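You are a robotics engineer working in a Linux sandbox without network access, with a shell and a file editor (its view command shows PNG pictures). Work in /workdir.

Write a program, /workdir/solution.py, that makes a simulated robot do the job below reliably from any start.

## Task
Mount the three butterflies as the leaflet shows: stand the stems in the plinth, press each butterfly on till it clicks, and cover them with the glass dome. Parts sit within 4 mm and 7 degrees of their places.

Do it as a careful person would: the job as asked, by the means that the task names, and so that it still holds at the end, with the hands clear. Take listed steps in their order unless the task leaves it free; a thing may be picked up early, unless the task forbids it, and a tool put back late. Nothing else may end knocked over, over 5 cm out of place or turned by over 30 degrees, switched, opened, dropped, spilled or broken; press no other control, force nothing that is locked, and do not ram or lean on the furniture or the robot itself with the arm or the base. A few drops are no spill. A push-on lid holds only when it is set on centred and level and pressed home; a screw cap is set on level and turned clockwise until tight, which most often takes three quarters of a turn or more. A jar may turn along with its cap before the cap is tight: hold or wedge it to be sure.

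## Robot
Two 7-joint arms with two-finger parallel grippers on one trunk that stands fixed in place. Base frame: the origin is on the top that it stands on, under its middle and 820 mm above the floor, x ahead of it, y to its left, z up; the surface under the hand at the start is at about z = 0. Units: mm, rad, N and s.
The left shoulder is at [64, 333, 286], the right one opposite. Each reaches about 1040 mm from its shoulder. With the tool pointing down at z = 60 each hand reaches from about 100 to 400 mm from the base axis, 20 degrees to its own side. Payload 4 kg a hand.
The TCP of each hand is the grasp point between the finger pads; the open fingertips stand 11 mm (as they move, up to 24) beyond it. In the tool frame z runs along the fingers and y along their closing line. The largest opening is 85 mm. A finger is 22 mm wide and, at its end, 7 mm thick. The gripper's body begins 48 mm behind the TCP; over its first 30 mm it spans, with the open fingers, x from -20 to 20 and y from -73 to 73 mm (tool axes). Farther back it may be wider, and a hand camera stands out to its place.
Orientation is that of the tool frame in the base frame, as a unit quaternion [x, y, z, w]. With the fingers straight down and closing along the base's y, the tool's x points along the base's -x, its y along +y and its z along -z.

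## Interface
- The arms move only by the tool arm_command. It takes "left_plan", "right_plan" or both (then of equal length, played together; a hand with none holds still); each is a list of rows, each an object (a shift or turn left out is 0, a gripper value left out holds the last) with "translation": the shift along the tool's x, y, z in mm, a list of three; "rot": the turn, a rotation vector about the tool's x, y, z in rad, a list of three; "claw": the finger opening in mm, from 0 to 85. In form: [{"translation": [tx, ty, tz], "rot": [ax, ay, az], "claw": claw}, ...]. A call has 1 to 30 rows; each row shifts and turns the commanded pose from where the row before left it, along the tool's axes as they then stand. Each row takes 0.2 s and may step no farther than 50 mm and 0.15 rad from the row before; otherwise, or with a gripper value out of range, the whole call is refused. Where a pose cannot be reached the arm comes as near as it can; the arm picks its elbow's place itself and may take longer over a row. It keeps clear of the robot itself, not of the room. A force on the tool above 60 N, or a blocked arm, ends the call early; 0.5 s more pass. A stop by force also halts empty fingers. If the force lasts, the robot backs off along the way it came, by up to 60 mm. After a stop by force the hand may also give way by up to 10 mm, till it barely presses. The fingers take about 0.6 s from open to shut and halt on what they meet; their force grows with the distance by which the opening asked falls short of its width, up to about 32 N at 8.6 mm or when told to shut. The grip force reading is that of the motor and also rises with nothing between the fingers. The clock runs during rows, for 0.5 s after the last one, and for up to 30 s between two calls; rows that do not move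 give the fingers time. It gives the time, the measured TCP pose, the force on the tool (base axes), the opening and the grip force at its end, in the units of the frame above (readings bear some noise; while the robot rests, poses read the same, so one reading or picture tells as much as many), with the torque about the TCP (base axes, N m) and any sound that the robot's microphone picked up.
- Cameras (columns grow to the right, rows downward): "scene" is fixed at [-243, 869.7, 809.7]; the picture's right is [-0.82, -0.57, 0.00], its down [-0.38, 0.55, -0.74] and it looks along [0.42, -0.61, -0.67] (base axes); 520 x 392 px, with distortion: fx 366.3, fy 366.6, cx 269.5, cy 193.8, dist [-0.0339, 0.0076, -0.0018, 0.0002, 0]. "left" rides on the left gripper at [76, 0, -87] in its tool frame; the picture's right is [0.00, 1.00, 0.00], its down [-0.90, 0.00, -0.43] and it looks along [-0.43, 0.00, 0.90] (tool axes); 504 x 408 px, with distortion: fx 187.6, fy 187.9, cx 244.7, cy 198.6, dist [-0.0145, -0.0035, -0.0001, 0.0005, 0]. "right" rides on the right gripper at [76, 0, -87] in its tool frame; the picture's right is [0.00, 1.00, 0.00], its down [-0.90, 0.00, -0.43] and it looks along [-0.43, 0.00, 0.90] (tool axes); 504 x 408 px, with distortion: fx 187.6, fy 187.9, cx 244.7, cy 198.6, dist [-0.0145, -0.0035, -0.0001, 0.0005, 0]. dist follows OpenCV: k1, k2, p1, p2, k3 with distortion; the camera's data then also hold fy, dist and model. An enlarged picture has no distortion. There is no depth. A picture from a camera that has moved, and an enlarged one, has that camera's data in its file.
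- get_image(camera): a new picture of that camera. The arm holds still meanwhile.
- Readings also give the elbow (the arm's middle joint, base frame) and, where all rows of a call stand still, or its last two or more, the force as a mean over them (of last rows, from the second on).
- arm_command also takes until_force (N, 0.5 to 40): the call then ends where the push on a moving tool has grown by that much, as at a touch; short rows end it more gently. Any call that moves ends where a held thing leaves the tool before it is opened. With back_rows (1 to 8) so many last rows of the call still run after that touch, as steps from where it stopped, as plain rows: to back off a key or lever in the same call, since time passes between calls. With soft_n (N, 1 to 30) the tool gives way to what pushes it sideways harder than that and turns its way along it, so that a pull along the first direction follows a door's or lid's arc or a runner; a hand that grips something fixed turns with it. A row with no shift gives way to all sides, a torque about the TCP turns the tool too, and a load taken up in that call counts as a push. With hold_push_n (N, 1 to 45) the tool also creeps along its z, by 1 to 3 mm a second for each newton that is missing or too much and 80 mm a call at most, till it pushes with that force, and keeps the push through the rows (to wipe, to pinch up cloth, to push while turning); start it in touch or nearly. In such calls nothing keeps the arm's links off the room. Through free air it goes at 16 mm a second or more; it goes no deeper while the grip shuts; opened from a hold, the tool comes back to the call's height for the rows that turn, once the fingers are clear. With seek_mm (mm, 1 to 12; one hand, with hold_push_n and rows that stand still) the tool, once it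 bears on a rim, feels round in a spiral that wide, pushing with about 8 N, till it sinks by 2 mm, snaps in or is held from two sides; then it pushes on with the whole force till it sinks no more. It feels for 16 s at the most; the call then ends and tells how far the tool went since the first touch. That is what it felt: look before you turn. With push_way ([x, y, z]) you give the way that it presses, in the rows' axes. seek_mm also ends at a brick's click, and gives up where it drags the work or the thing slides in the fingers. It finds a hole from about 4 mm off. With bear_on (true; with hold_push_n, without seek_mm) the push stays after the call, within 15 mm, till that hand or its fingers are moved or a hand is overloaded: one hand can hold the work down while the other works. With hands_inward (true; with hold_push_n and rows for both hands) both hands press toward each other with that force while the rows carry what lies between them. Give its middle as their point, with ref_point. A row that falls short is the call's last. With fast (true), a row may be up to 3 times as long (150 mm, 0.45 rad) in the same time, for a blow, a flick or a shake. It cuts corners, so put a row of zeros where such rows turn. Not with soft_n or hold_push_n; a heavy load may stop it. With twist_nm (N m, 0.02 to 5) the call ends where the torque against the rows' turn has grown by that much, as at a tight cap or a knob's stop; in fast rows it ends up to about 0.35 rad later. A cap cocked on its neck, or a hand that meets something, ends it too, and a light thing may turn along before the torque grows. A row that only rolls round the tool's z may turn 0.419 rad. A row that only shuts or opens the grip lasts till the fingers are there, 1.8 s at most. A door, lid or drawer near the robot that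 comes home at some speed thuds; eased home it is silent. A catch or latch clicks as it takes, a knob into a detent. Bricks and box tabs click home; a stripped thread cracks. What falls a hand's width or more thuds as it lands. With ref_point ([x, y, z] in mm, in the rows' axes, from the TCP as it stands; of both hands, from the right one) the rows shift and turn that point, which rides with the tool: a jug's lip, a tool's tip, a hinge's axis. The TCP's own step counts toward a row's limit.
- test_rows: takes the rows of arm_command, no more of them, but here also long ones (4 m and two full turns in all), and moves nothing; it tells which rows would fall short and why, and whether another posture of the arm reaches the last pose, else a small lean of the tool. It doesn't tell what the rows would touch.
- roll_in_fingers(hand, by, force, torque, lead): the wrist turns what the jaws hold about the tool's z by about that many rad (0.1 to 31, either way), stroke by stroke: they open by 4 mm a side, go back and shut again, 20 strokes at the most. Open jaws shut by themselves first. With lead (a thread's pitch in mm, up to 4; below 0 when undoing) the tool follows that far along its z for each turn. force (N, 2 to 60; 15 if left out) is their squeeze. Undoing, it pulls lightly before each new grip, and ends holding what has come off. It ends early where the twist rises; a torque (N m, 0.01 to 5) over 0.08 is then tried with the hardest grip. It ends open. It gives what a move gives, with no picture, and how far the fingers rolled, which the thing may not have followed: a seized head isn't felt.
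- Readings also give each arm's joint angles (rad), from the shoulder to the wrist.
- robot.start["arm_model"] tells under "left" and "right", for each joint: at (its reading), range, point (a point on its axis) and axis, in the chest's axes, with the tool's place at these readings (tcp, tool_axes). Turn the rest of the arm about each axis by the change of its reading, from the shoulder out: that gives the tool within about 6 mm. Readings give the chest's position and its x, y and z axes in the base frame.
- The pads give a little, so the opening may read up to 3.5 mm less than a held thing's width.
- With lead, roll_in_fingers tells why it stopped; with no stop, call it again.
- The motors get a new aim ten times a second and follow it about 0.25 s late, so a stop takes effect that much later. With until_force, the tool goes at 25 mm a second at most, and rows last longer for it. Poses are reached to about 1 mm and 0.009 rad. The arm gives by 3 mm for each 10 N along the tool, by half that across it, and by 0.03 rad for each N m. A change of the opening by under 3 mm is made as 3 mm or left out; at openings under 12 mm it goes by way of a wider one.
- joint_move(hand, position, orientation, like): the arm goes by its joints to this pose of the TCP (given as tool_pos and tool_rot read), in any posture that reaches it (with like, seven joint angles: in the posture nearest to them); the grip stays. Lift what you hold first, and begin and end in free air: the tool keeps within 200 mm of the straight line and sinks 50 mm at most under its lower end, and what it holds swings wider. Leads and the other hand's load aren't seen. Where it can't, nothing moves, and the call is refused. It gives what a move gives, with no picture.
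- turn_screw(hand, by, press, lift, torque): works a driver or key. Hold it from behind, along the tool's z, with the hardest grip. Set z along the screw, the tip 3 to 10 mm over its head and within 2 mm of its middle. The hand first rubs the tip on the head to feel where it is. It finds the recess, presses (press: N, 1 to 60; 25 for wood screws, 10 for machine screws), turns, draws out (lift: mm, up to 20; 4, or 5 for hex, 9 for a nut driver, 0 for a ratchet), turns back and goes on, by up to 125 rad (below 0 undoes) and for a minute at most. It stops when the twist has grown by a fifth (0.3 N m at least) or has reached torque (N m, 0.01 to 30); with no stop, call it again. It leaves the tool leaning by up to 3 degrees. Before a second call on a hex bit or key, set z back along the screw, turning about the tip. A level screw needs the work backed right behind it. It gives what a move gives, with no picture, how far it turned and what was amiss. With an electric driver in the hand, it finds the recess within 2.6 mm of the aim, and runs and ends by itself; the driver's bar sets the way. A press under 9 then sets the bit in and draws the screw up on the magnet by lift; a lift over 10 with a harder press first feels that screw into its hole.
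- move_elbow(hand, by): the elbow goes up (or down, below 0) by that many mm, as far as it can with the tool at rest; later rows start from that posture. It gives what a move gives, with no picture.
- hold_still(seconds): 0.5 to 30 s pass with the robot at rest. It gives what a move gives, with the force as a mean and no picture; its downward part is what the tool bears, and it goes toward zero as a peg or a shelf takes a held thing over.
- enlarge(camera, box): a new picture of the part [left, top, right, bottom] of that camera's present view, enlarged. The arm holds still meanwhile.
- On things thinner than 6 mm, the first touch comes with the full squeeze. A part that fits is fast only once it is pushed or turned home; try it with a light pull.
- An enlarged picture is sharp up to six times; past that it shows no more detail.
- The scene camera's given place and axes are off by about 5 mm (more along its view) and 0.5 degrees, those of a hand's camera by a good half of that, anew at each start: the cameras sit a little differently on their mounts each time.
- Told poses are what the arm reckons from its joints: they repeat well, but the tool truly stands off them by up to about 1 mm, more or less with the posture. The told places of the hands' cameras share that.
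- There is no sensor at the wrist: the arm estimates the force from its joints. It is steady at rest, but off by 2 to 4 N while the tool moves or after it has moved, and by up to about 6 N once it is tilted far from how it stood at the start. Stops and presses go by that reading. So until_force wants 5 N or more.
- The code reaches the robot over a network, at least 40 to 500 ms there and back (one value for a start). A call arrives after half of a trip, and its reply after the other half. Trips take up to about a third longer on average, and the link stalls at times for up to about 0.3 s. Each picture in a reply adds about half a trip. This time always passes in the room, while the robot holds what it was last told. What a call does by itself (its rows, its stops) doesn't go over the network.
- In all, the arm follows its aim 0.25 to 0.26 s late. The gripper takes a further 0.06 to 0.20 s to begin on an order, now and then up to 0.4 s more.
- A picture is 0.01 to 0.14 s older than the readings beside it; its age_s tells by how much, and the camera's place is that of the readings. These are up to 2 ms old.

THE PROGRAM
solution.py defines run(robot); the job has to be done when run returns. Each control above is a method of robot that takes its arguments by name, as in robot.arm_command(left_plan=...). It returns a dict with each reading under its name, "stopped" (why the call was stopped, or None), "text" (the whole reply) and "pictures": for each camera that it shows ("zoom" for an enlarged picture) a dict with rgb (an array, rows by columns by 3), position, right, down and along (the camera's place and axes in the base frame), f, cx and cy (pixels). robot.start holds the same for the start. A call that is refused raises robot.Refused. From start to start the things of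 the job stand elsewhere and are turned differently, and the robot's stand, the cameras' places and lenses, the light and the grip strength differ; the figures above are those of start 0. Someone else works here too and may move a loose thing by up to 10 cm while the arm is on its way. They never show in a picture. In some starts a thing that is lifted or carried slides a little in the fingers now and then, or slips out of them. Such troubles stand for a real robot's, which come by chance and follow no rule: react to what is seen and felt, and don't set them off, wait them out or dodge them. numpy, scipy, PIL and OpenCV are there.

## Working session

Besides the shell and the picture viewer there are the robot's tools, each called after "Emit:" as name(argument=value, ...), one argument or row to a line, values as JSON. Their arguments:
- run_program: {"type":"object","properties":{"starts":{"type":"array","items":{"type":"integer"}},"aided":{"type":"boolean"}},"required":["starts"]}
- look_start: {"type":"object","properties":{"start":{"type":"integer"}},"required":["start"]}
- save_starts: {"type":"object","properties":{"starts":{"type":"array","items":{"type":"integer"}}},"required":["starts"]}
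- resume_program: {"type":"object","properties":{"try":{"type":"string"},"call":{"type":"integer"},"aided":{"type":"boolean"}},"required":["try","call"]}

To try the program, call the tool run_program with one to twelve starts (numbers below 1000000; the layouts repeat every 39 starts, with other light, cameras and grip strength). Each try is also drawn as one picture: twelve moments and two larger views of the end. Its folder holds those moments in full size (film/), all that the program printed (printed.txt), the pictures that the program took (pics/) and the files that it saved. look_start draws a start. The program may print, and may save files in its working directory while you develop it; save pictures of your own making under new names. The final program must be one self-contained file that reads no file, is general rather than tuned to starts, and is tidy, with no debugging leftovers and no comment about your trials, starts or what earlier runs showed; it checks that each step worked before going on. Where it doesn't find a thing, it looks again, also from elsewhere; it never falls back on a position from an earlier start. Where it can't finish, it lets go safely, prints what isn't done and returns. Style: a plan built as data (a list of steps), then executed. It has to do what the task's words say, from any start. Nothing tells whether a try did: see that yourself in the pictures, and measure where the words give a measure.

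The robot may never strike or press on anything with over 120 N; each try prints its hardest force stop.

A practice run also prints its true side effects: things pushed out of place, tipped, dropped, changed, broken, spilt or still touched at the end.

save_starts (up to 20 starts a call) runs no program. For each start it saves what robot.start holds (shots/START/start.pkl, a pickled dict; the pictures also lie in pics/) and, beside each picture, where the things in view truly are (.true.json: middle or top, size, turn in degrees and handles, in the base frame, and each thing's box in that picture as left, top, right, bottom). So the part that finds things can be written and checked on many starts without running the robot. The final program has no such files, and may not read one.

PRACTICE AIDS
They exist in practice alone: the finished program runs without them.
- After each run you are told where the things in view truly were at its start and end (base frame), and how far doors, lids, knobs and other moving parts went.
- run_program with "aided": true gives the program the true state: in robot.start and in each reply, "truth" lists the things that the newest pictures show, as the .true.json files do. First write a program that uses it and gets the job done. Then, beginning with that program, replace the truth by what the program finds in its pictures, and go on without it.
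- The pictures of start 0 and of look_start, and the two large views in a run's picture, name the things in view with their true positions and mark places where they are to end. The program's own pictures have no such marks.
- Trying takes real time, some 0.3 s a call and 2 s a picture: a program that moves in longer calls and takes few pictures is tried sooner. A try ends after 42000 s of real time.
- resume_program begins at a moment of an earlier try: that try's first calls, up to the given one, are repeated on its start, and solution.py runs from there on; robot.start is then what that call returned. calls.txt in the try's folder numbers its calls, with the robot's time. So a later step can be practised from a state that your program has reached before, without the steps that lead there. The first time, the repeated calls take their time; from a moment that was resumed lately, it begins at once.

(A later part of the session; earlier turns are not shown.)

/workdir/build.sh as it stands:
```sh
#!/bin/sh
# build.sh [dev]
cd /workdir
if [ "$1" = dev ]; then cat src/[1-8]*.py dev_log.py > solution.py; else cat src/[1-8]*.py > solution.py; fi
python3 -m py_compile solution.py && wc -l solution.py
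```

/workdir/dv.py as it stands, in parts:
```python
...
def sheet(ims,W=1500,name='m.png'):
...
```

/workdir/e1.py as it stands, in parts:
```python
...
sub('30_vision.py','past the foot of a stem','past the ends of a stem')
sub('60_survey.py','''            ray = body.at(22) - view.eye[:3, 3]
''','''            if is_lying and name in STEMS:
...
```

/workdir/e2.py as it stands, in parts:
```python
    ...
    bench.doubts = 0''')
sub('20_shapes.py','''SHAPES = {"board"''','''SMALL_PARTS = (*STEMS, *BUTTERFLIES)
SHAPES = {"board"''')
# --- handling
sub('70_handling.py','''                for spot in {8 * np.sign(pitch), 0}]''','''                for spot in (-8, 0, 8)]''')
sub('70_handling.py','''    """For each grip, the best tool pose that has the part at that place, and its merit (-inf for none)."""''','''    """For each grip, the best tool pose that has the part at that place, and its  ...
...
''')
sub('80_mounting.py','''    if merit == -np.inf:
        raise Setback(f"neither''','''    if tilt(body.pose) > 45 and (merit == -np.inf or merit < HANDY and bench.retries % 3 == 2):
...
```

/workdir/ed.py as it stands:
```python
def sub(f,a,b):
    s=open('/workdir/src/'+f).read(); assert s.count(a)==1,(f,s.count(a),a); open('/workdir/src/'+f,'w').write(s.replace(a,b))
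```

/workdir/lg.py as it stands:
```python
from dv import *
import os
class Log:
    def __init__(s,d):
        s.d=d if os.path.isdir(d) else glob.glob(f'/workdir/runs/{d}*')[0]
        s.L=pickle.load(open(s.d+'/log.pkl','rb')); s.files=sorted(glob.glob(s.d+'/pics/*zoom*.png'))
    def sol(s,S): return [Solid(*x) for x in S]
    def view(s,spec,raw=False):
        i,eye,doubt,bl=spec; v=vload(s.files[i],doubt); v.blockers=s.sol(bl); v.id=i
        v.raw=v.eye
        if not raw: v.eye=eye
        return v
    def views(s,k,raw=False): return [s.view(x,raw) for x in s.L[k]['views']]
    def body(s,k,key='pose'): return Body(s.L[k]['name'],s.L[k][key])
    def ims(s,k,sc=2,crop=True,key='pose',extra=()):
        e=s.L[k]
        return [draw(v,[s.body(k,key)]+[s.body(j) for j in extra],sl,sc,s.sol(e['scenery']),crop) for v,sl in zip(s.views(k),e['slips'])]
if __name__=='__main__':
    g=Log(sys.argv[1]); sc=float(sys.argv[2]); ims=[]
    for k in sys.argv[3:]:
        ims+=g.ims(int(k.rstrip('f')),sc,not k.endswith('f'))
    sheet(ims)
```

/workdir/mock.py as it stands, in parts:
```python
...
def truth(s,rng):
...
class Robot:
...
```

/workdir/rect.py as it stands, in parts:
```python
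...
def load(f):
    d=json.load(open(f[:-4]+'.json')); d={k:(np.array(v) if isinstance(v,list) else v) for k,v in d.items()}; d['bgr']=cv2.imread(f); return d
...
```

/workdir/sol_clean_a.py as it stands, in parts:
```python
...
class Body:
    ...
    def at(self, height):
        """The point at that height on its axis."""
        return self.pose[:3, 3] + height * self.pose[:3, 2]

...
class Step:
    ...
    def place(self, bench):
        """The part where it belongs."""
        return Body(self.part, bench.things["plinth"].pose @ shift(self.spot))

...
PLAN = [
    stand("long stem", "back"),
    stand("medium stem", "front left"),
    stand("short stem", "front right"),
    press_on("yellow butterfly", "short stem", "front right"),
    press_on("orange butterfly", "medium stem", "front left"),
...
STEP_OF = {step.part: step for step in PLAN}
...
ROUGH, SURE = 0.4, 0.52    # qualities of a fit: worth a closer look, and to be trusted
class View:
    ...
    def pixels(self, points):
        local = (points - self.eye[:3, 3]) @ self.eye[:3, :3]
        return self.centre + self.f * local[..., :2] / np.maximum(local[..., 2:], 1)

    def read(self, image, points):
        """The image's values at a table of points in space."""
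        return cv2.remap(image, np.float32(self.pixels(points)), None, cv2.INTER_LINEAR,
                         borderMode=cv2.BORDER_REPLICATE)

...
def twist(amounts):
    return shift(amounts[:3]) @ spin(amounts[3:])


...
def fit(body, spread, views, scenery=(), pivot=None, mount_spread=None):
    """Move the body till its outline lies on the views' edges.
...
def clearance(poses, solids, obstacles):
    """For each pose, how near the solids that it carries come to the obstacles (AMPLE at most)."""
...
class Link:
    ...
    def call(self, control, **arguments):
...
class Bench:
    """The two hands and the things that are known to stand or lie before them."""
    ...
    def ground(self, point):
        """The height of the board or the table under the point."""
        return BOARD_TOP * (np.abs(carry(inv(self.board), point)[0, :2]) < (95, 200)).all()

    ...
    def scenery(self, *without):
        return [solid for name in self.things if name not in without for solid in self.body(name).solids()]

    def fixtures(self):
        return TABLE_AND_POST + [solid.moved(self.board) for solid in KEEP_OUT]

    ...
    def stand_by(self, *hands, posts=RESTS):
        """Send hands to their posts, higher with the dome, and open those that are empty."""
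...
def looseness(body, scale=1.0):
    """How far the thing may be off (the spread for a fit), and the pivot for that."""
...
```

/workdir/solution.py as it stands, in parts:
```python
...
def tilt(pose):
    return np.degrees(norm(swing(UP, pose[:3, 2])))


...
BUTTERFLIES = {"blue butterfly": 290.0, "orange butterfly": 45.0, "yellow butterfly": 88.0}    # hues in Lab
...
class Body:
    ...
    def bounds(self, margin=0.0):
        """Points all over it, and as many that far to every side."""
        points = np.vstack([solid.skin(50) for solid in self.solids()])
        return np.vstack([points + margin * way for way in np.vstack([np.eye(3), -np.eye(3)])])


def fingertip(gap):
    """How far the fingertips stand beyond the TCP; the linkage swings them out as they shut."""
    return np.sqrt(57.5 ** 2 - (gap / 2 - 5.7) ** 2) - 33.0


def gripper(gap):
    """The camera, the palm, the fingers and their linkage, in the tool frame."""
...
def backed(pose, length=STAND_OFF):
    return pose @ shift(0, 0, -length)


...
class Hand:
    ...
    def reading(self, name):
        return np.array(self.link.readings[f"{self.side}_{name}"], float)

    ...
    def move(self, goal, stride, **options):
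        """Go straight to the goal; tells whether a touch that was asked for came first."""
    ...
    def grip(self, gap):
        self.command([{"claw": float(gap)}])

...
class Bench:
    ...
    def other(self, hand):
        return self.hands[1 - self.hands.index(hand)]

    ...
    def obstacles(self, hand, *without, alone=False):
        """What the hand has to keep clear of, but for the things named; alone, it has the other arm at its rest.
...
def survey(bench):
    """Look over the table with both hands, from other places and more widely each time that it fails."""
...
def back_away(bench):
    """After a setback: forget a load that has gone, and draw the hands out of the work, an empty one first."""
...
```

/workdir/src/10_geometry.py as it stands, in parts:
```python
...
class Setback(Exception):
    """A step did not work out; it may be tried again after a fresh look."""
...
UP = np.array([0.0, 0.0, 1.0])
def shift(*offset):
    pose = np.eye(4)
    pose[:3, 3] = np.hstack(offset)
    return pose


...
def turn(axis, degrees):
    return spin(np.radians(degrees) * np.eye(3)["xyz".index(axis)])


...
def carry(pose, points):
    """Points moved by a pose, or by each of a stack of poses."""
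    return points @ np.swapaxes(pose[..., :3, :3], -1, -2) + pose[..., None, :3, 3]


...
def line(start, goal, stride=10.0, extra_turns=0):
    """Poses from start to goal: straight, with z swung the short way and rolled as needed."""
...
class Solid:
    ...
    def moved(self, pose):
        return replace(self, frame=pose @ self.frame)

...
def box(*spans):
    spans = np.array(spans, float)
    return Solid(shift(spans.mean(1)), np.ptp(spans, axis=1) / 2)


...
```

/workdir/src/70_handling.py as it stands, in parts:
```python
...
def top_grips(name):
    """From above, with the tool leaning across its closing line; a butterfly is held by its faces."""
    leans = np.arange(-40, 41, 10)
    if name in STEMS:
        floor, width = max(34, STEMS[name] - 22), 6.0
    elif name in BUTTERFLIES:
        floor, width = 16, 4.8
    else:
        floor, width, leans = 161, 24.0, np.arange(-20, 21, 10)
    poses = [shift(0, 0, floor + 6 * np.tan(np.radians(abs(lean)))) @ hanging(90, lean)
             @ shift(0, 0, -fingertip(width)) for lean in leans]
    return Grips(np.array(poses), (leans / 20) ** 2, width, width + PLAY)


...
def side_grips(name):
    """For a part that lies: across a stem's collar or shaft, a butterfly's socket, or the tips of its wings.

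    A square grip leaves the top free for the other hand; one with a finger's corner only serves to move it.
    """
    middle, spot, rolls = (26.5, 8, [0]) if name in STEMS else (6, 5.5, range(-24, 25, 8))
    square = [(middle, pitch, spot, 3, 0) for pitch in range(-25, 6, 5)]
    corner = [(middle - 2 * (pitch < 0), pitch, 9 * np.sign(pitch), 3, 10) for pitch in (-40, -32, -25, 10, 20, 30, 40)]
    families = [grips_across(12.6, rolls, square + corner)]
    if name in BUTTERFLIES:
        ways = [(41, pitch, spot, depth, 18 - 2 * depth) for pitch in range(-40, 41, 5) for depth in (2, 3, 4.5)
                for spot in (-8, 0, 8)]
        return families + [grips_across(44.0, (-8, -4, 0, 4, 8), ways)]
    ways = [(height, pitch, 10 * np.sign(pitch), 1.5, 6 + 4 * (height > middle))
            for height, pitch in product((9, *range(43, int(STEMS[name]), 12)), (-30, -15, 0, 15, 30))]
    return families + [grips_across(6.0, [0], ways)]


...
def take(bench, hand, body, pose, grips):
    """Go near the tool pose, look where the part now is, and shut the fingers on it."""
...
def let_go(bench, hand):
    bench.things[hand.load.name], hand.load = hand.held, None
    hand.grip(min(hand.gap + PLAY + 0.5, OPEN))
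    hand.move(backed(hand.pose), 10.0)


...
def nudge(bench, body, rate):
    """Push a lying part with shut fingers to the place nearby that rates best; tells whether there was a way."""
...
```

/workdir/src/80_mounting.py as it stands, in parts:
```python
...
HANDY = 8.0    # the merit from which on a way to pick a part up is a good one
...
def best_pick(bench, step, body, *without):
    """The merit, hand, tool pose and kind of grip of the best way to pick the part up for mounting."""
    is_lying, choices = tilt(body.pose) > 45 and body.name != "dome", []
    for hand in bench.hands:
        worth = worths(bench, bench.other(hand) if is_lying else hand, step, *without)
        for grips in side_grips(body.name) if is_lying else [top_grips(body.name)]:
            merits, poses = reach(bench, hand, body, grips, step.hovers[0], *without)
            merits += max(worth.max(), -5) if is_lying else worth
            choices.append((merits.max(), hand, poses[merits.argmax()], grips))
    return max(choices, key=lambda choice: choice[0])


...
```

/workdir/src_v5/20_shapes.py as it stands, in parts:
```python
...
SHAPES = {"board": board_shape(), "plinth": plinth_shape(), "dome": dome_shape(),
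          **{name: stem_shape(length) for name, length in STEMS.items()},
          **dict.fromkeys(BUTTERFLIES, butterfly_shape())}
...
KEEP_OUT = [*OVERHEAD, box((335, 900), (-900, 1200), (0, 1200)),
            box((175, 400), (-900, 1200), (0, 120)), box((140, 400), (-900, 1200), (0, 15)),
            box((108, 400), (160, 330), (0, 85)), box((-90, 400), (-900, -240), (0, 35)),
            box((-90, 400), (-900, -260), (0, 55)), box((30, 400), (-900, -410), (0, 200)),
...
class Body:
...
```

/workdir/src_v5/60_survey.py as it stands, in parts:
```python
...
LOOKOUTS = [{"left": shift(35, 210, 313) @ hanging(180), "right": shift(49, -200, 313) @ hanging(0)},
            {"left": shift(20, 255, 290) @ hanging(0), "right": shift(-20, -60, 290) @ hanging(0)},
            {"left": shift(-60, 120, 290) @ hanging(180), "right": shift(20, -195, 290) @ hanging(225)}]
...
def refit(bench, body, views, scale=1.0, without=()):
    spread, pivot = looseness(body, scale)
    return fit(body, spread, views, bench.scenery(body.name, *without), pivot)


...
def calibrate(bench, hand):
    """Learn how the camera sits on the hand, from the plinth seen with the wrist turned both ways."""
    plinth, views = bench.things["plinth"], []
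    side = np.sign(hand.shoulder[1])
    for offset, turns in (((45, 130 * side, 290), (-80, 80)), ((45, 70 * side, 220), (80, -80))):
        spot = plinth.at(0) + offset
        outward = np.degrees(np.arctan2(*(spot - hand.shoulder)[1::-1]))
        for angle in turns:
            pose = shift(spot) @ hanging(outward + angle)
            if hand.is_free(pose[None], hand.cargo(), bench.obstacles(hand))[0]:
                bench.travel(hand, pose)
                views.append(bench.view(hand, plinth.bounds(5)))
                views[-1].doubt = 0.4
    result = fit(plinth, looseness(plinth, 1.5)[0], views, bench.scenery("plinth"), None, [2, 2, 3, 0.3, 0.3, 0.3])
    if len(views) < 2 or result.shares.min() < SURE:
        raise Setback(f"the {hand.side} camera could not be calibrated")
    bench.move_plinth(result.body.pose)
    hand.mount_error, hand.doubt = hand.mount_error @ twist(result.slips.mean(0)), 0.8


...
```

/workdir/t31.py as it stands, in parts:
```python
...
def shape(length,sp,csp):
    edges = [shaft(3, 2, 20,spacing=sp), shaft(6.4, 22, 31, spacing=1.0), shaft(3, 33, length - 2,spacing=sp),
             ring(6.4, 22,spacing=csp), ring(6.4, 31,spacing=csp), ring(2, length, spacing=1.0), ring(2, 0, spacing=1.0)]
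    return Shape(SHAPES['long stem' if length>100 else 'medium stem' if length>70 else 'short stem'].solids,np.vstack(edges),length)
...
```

View /workdir/m.png

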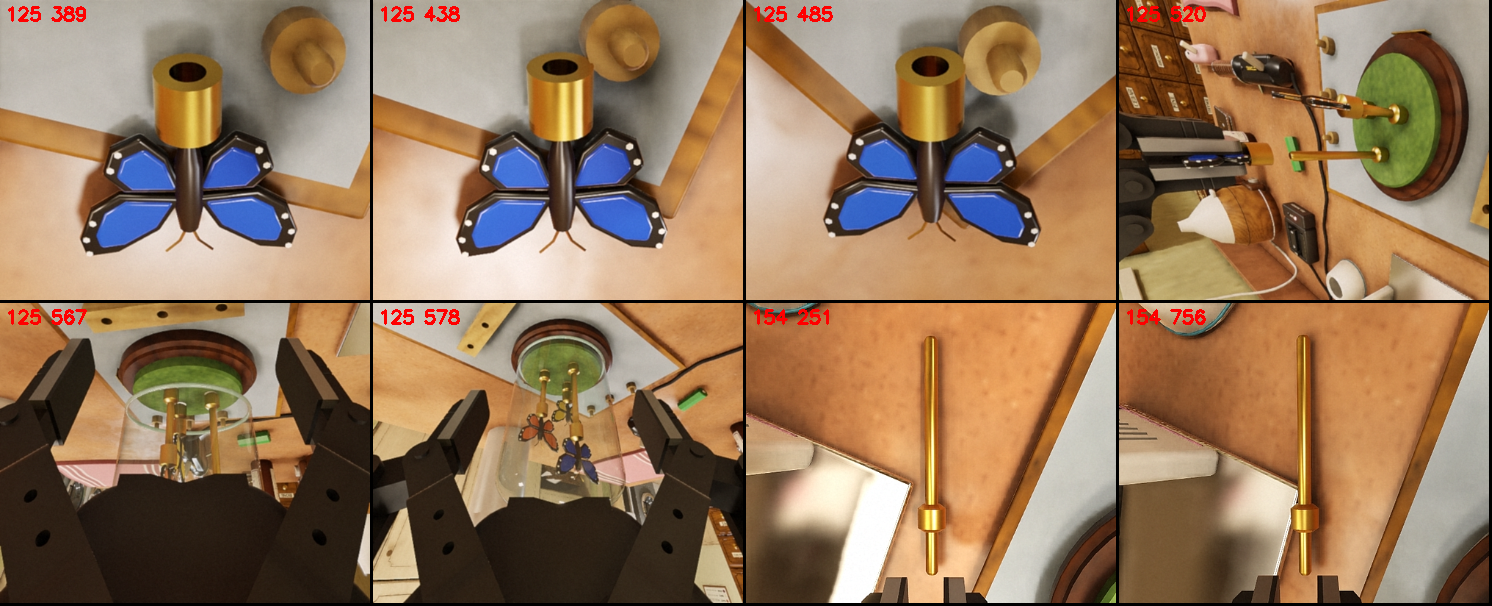

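```bash
cd /workdir; cat > t42.py <<'E'
from lg import *
g=Log('032_start154')
B=shift(275,-250,0)
# tiles of the later survey
e=[e for e in g.L if len(e['views'])==8][0]
V=[g.view(x) for x in e['views']]
s=1.6
X=np.arange(260,-20,-1/s); Y=np.arange(450,-400,-1/s)
P=carry(B,np.stack(np.broadcast_arrays(X[:,None],Y[None],0.),-1).reshape(-1,3)).reshape(len(X),len(Y),3)
ims=[]
for vs in (V[:3],V[4:7]):
    acc=np.zeros(P.shape,np.float32); best=np.full(P.shape[:2],1e9)
    for v in vs:
        px=v.pixels(P); d=np.abs(px/np.array(v.rgb.shape[1::-1])-.5).max(-1)
        im=v.read(v.rgb,P); m=(d<best)&(d<.5); acc[m]=im[m]; best[m]=d[m]
    im=np.uint8(acc[...,::-1]*255).copy()
    f=lambda x,y:(int((450-y)*s),int((260-x)*s))
    for x in range(0,260,50): cv2.line(im,f(x,450),f(x,-400),(255,255,0),1); cv2.putText(im,str(x),f(x,450),0,.45,(0,0,255),1)
    for y in range(-400,450,50): cv2.line(im,f(260,y),f(-20,y),(255,255,0),1); cv2.putText(im,str(y),f(250,y),0,.45,(0,0,255),1)
    ims.append(im)
sheet(ims,1400)
E
python3 t42.py; python3 - <<'E'
import json,glob
T={}
for s in (0,1,2,3,4,5,6,11,14,15):
  for f in glob.glob(f'/workdir/shots/{s}/pics/*.true.json'):
    for t in json.load(open(f))['things']:
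        if 'centre' in t and 'size' in t: T.setdefault((t['name'],round(t['centre'][1]/30)),t)
for k,t in sorted(T.items(),key=lambda kv:kv[1]['centre'][1]):
    c=t['centre']
    if c[2]<200 and c[0]<560 and -620<c[1]<300 and not any(w in t['name'] for w in ('stem','butterfly','dome')): print(t['name'],[round(c[0]-275),round(c[1]+250),round(c[2])],t['size'],t.get('yaw'))
E
```

```text
rechargeable cell [66, -281, 8] [17.0, 50.0, 17.0] -70.0
wax warmer [200, 240, 38] [172.0, 158.0, 75.0] -90.0
```

View /workdir/m.png

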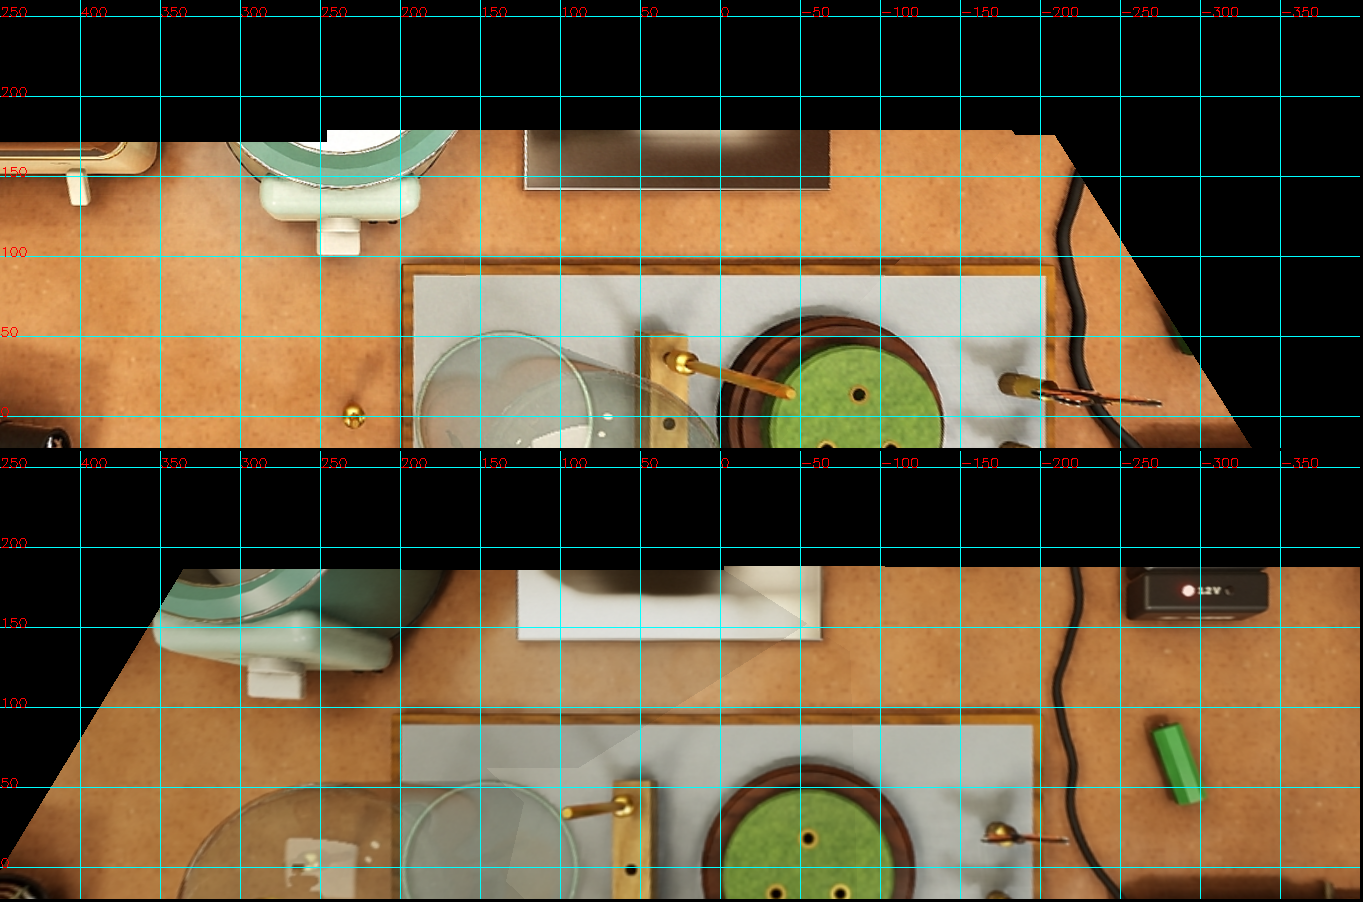

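```bash
cd /workdir; grep -h "fit_held dome" runs/0[23]*/printed.txt | sed 's/.*tilt \([0-9.]*\) yaw.* q \([0-9.]*\) .*moved \([0-9.]*\).*/\3 \1 \2/' | sort -rn | head -8 | tr '\n' ';'; echo; cat > t43.py <<'E'
from lg import *
import sys
rng=np.random.default_rng(1)
MS=[2,2,3,.3,.3,.3]
def old(plinth,views,sc): return fit(plinth,looseness(plinth,1.5)[0],views,sc,None,MS)
def new(plinth,views,sc):
    spots=[fit(plinth,looseness(plinth,3)[0],[v],sc).body.at(0) for v in views]
    plinth=plinth.moved(shift(np.mean(spots,axis=0)-plinth.at(0)))
    return fit(plinth,looseness(plinth,0.7)[0],views,sc,None,[3,3,3,.3,.3,.3])
res=[]
for r in sys.argv[1:]:
    g=Log(r)
    for k,e in enumerate(g.L):
        if e['tag'][0]=='calibrate':
            for t in range(4):
                views=g.views(k); b=g.body(k,'pose0'); sc=g.sol(e['scenery'])
                if t:
                    if e['quality']<.8: continue
                    a=rng.uniform(0,7); m=(4,6,8)[t-1]
                    E=twist(e['slips'].mean(0))@twist(np.r_[m*np.cos(a),m*np.sin(a),rng.normal()*4,rng.normal(size=3)*.005])
                    for v in views: v.eye=v.eye@E
                    b=g.body(k).moved(shift(*rng.normal(size=2)*4,0))
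                res.append((t,old(b,views,sc).shares.min()>SURE,new(b,views,sc).shares.min()>SURE))
res=np.array(res)
for t in range(4): print(t,(res[:,0]==t).sum(),res[res[:,0]==t,1:].sum(0))
E
OMP_NUM_THREADS=1 timeout 560 python3 t43.py 032_start154 032_start125 032_start153 030_start73 030_start74 030_start80 030_start91
```

```text
6.4 0.1 0.79;4.9 0.5 0.83;4.8 0.3 0.73;3.2 0.2 0.78;2.3 0.2 0.76;2.1 0.4 0.80;2.1 0.3 0.69;1.7 0.2 0.76;
0 15 [14 15]
1 14 [13 14]
2 14 [12 14]
3 14 [ 8 14]
```

```bash
cd /workdir; python3 - <<'E'
from ed import sub
sub('60_survey.py','''    result = fit(plinth, looseness(plinth, 1.5)[0], views, bench.scenery("plinth"), None, [2, 2, 3, 0.3, 0.3, 0.3])
    if len(views) < 2 or result.shares.min() < SURE:
        raise Setback(f"the {hand.side} camera could not be calibrated")
''','''    if len(views) < 2:
        raise Setback(f"the {hand.side} hand cannot get over the plinth")
    middle = np.mean([refit(bench, plinth, [view], 3.0).body.at(0) for view in views], axis=0)
    plinth = plinth.moved(shift(middle - plinth.at(0)))
    result = fit(plinth, looseness(plinth, 0.7)[0], views, bench.scenery("plinth"), None, [3, 3, 3, 0.3, 0.3, 0.3])
    if result.shares.min() < SURE:
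        raise Setback(f"the {hand.side} camera could not be calibrated")
''')
sub('20_shapes.py','''box((140, 400), (-900, 1200), (0, 15)),
            box((108, 400), (160, 330), (0, 85)),''','''box((140, 400), (-68, 127), (0, 6)),
            box((108, 400), (160, 400), (0, 85)),''')
sub('70_handling.py','floor, width, leans = 161,','floor, width, leans = 156,')
sub('80_mounting.py','''    for hand in bench.hands:
        if hand.gap < 1.5:
''','''    bench.link.call("hold_still", seconds=0.5)    # fingers that have lost their load may still be shutting
    for hand in bench.hands:
        if hand.gap < 1.5:
''')
E
cat > t44.py <<'E'
from mock import *
name=sys.argv[1]+(' stem' if sys.argv[1] in ('long','medium','short') else ' butterfly'); k=int(sys.argv[2]); N=int(sys.argv[3])
rng=np.random.default_rng(k); T=truth(k,rng); R=Robot(k); b=Bench(R); R.bench=b; b.things=dict(T); b.doubts=1
for st in PLAN[:PLAN.index(STEP_OF[name])]: b.things[st.part]=st.place(b)
b.stand_by(*b.hands,posts=LOOKOUTS[0])
class Done(Exception): pass
def sb(*a,**k): raise Done
b.stand_by=sb
n=0;bad=0;weak=0
while n<N:
    xy=rng.uniform((-170,-235),(165,330)); p=carry(b.board,np.r_[xy,0])[0]; h=rng.uniform(0,360)
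    L=SHAPES[name].length
    body=Body(name,shift(*p[:2],b.ground(p)+6.4)@turn('z',h)@turn('y',92 if 'stem' in name else 97)@shift(0,0,-26 if 'stem' in name else -10))
    if len({b.ground(body.at(s)) for s in (0,L/2,L)})>1: continue
    if clearance((shift(UP)@body.pose)[None],body.shape.solids,b.fixtures()+b.scenery(name))[0]<0: continue
    n+=1; b.things[name]=body
    m=best_pick(b,STEP_OF[name],body)[0]
    if m<HANDY: m=max(m,best_pick(b,STEP_OF[name],body,'dome')[0])
    if m==-np.inf:
        try: ok=nudge(b,body,lambda x:0)
        except Done: ok=True
        print(name,xy.round(),round(h),'nudge' if ok else 'STUCK',flush=True); bad+=not ok; weak+=ok
print(name,N,'nudge',weak,'stuck',bad)
E
export OMP_NUM_THREADS=1; (timeout 560 python3 t44.py long 37 120 > o1.txt 2>&1 &); timeout 560 python3 t44.py orange 3 80 > o2.txt 2>&1; sleep 5; cat o1.txt o2.txt
```

```text
long stem [-161.  -87.] 120 STUCK
long stem [100. 210.] 91 STUCK
long stem 120 nudge 0 stuck 2
orange butterfly [-141. -101.] 288 STUCK
orange butterfly [-170.  -43.] 277 STUCK
orange butterfly 80 nudge 0 stuck 2
```

```bash
cd /workdir; sed -i 's/grips_across(44.0,/grips_across(45.8,/' src/70_handling.py; cat > dev_wing.py <<'E'

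_sg=side_grips
def side_grips(name): return _sg(name)[1:]
def _run(robot):
    bench=Bench(robot)
    for _ in range(3):
        try: survey(bench); break
        except Setback as s: print('Setback:',s); bench.doubts+=1; back_away(bench)
    names=[n for n in BUTTERFLIES if tilt(bench.things[n].pose)>45]
    extras=np.random.default_rng().permutation([0,1.5,3])
    for name in names:
        for extra in np.tile(extras,2 if len(names)==1 else 1):
            body=bench.things[name]
            merit,hand,pose,grips=best_pick(bench,STEP_OF[name],body)
            if merit==-np.inf: print('RES',name,'no grip'); break
            room=clearance(pose[None],gripper(grips.opening),bench.obstacles(hand,name,alone=True))[0]
            g=inv(body.pose)@pose
            tag=f"RES {name} extra {extra} merit {merit:.0f} room {room:.1f} tipz {body.at(41)[2]:.1f} tilt {tilt(body.pose):.0f} z {g[:3,2]} tip {carry(g,fingertip(45.8)*UP)[0]}"
            stage='take'
            try:
                bench.stand_by(bench.other(hand))
                take(bench,hand,body,shift(-extra*UP)@pose,grips); low=hand.pose
                tag+=f" gap {hand.gap} F {hand.reading('wrist_force')[2]}"
                stage='lift'; hand.move(shift(23*UP)@low,6.)
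                stage='shake'
                for w in ((0,0,40),(0,0,23),(0,0,40),(0,0,23)): hand.move(shift(w)@low,25.)
                stage='down'; hand.move(shift(1*UP)@low,4.,until_force=7); let_go(bench,hand)
                print(tag,'HELD')
            except Setback as s:
                print(tag,'FAILED',stage,str(s)[:60]); bench.link.call('hold_still',seconds=.5); hand.load=None
                with suppress(Setback): hand.move(backed(hand.pose),10.)
            hand.grip(60)
            r=refit(bench,body,[bench.view(h,body.bounds(25)) for h in bench.hands],3.)
            if r.quality>SURE: bench.things[name]=r.body
            else:
                back_away(bench); bench.doubts=1
                try: survey(bench)
                except Setback as s: print('Setback:',s); return
        back_away(bench)
E
./build.sh dev; cat dev_wing.py >> solution.py
```

```text
1817 solution.py
```

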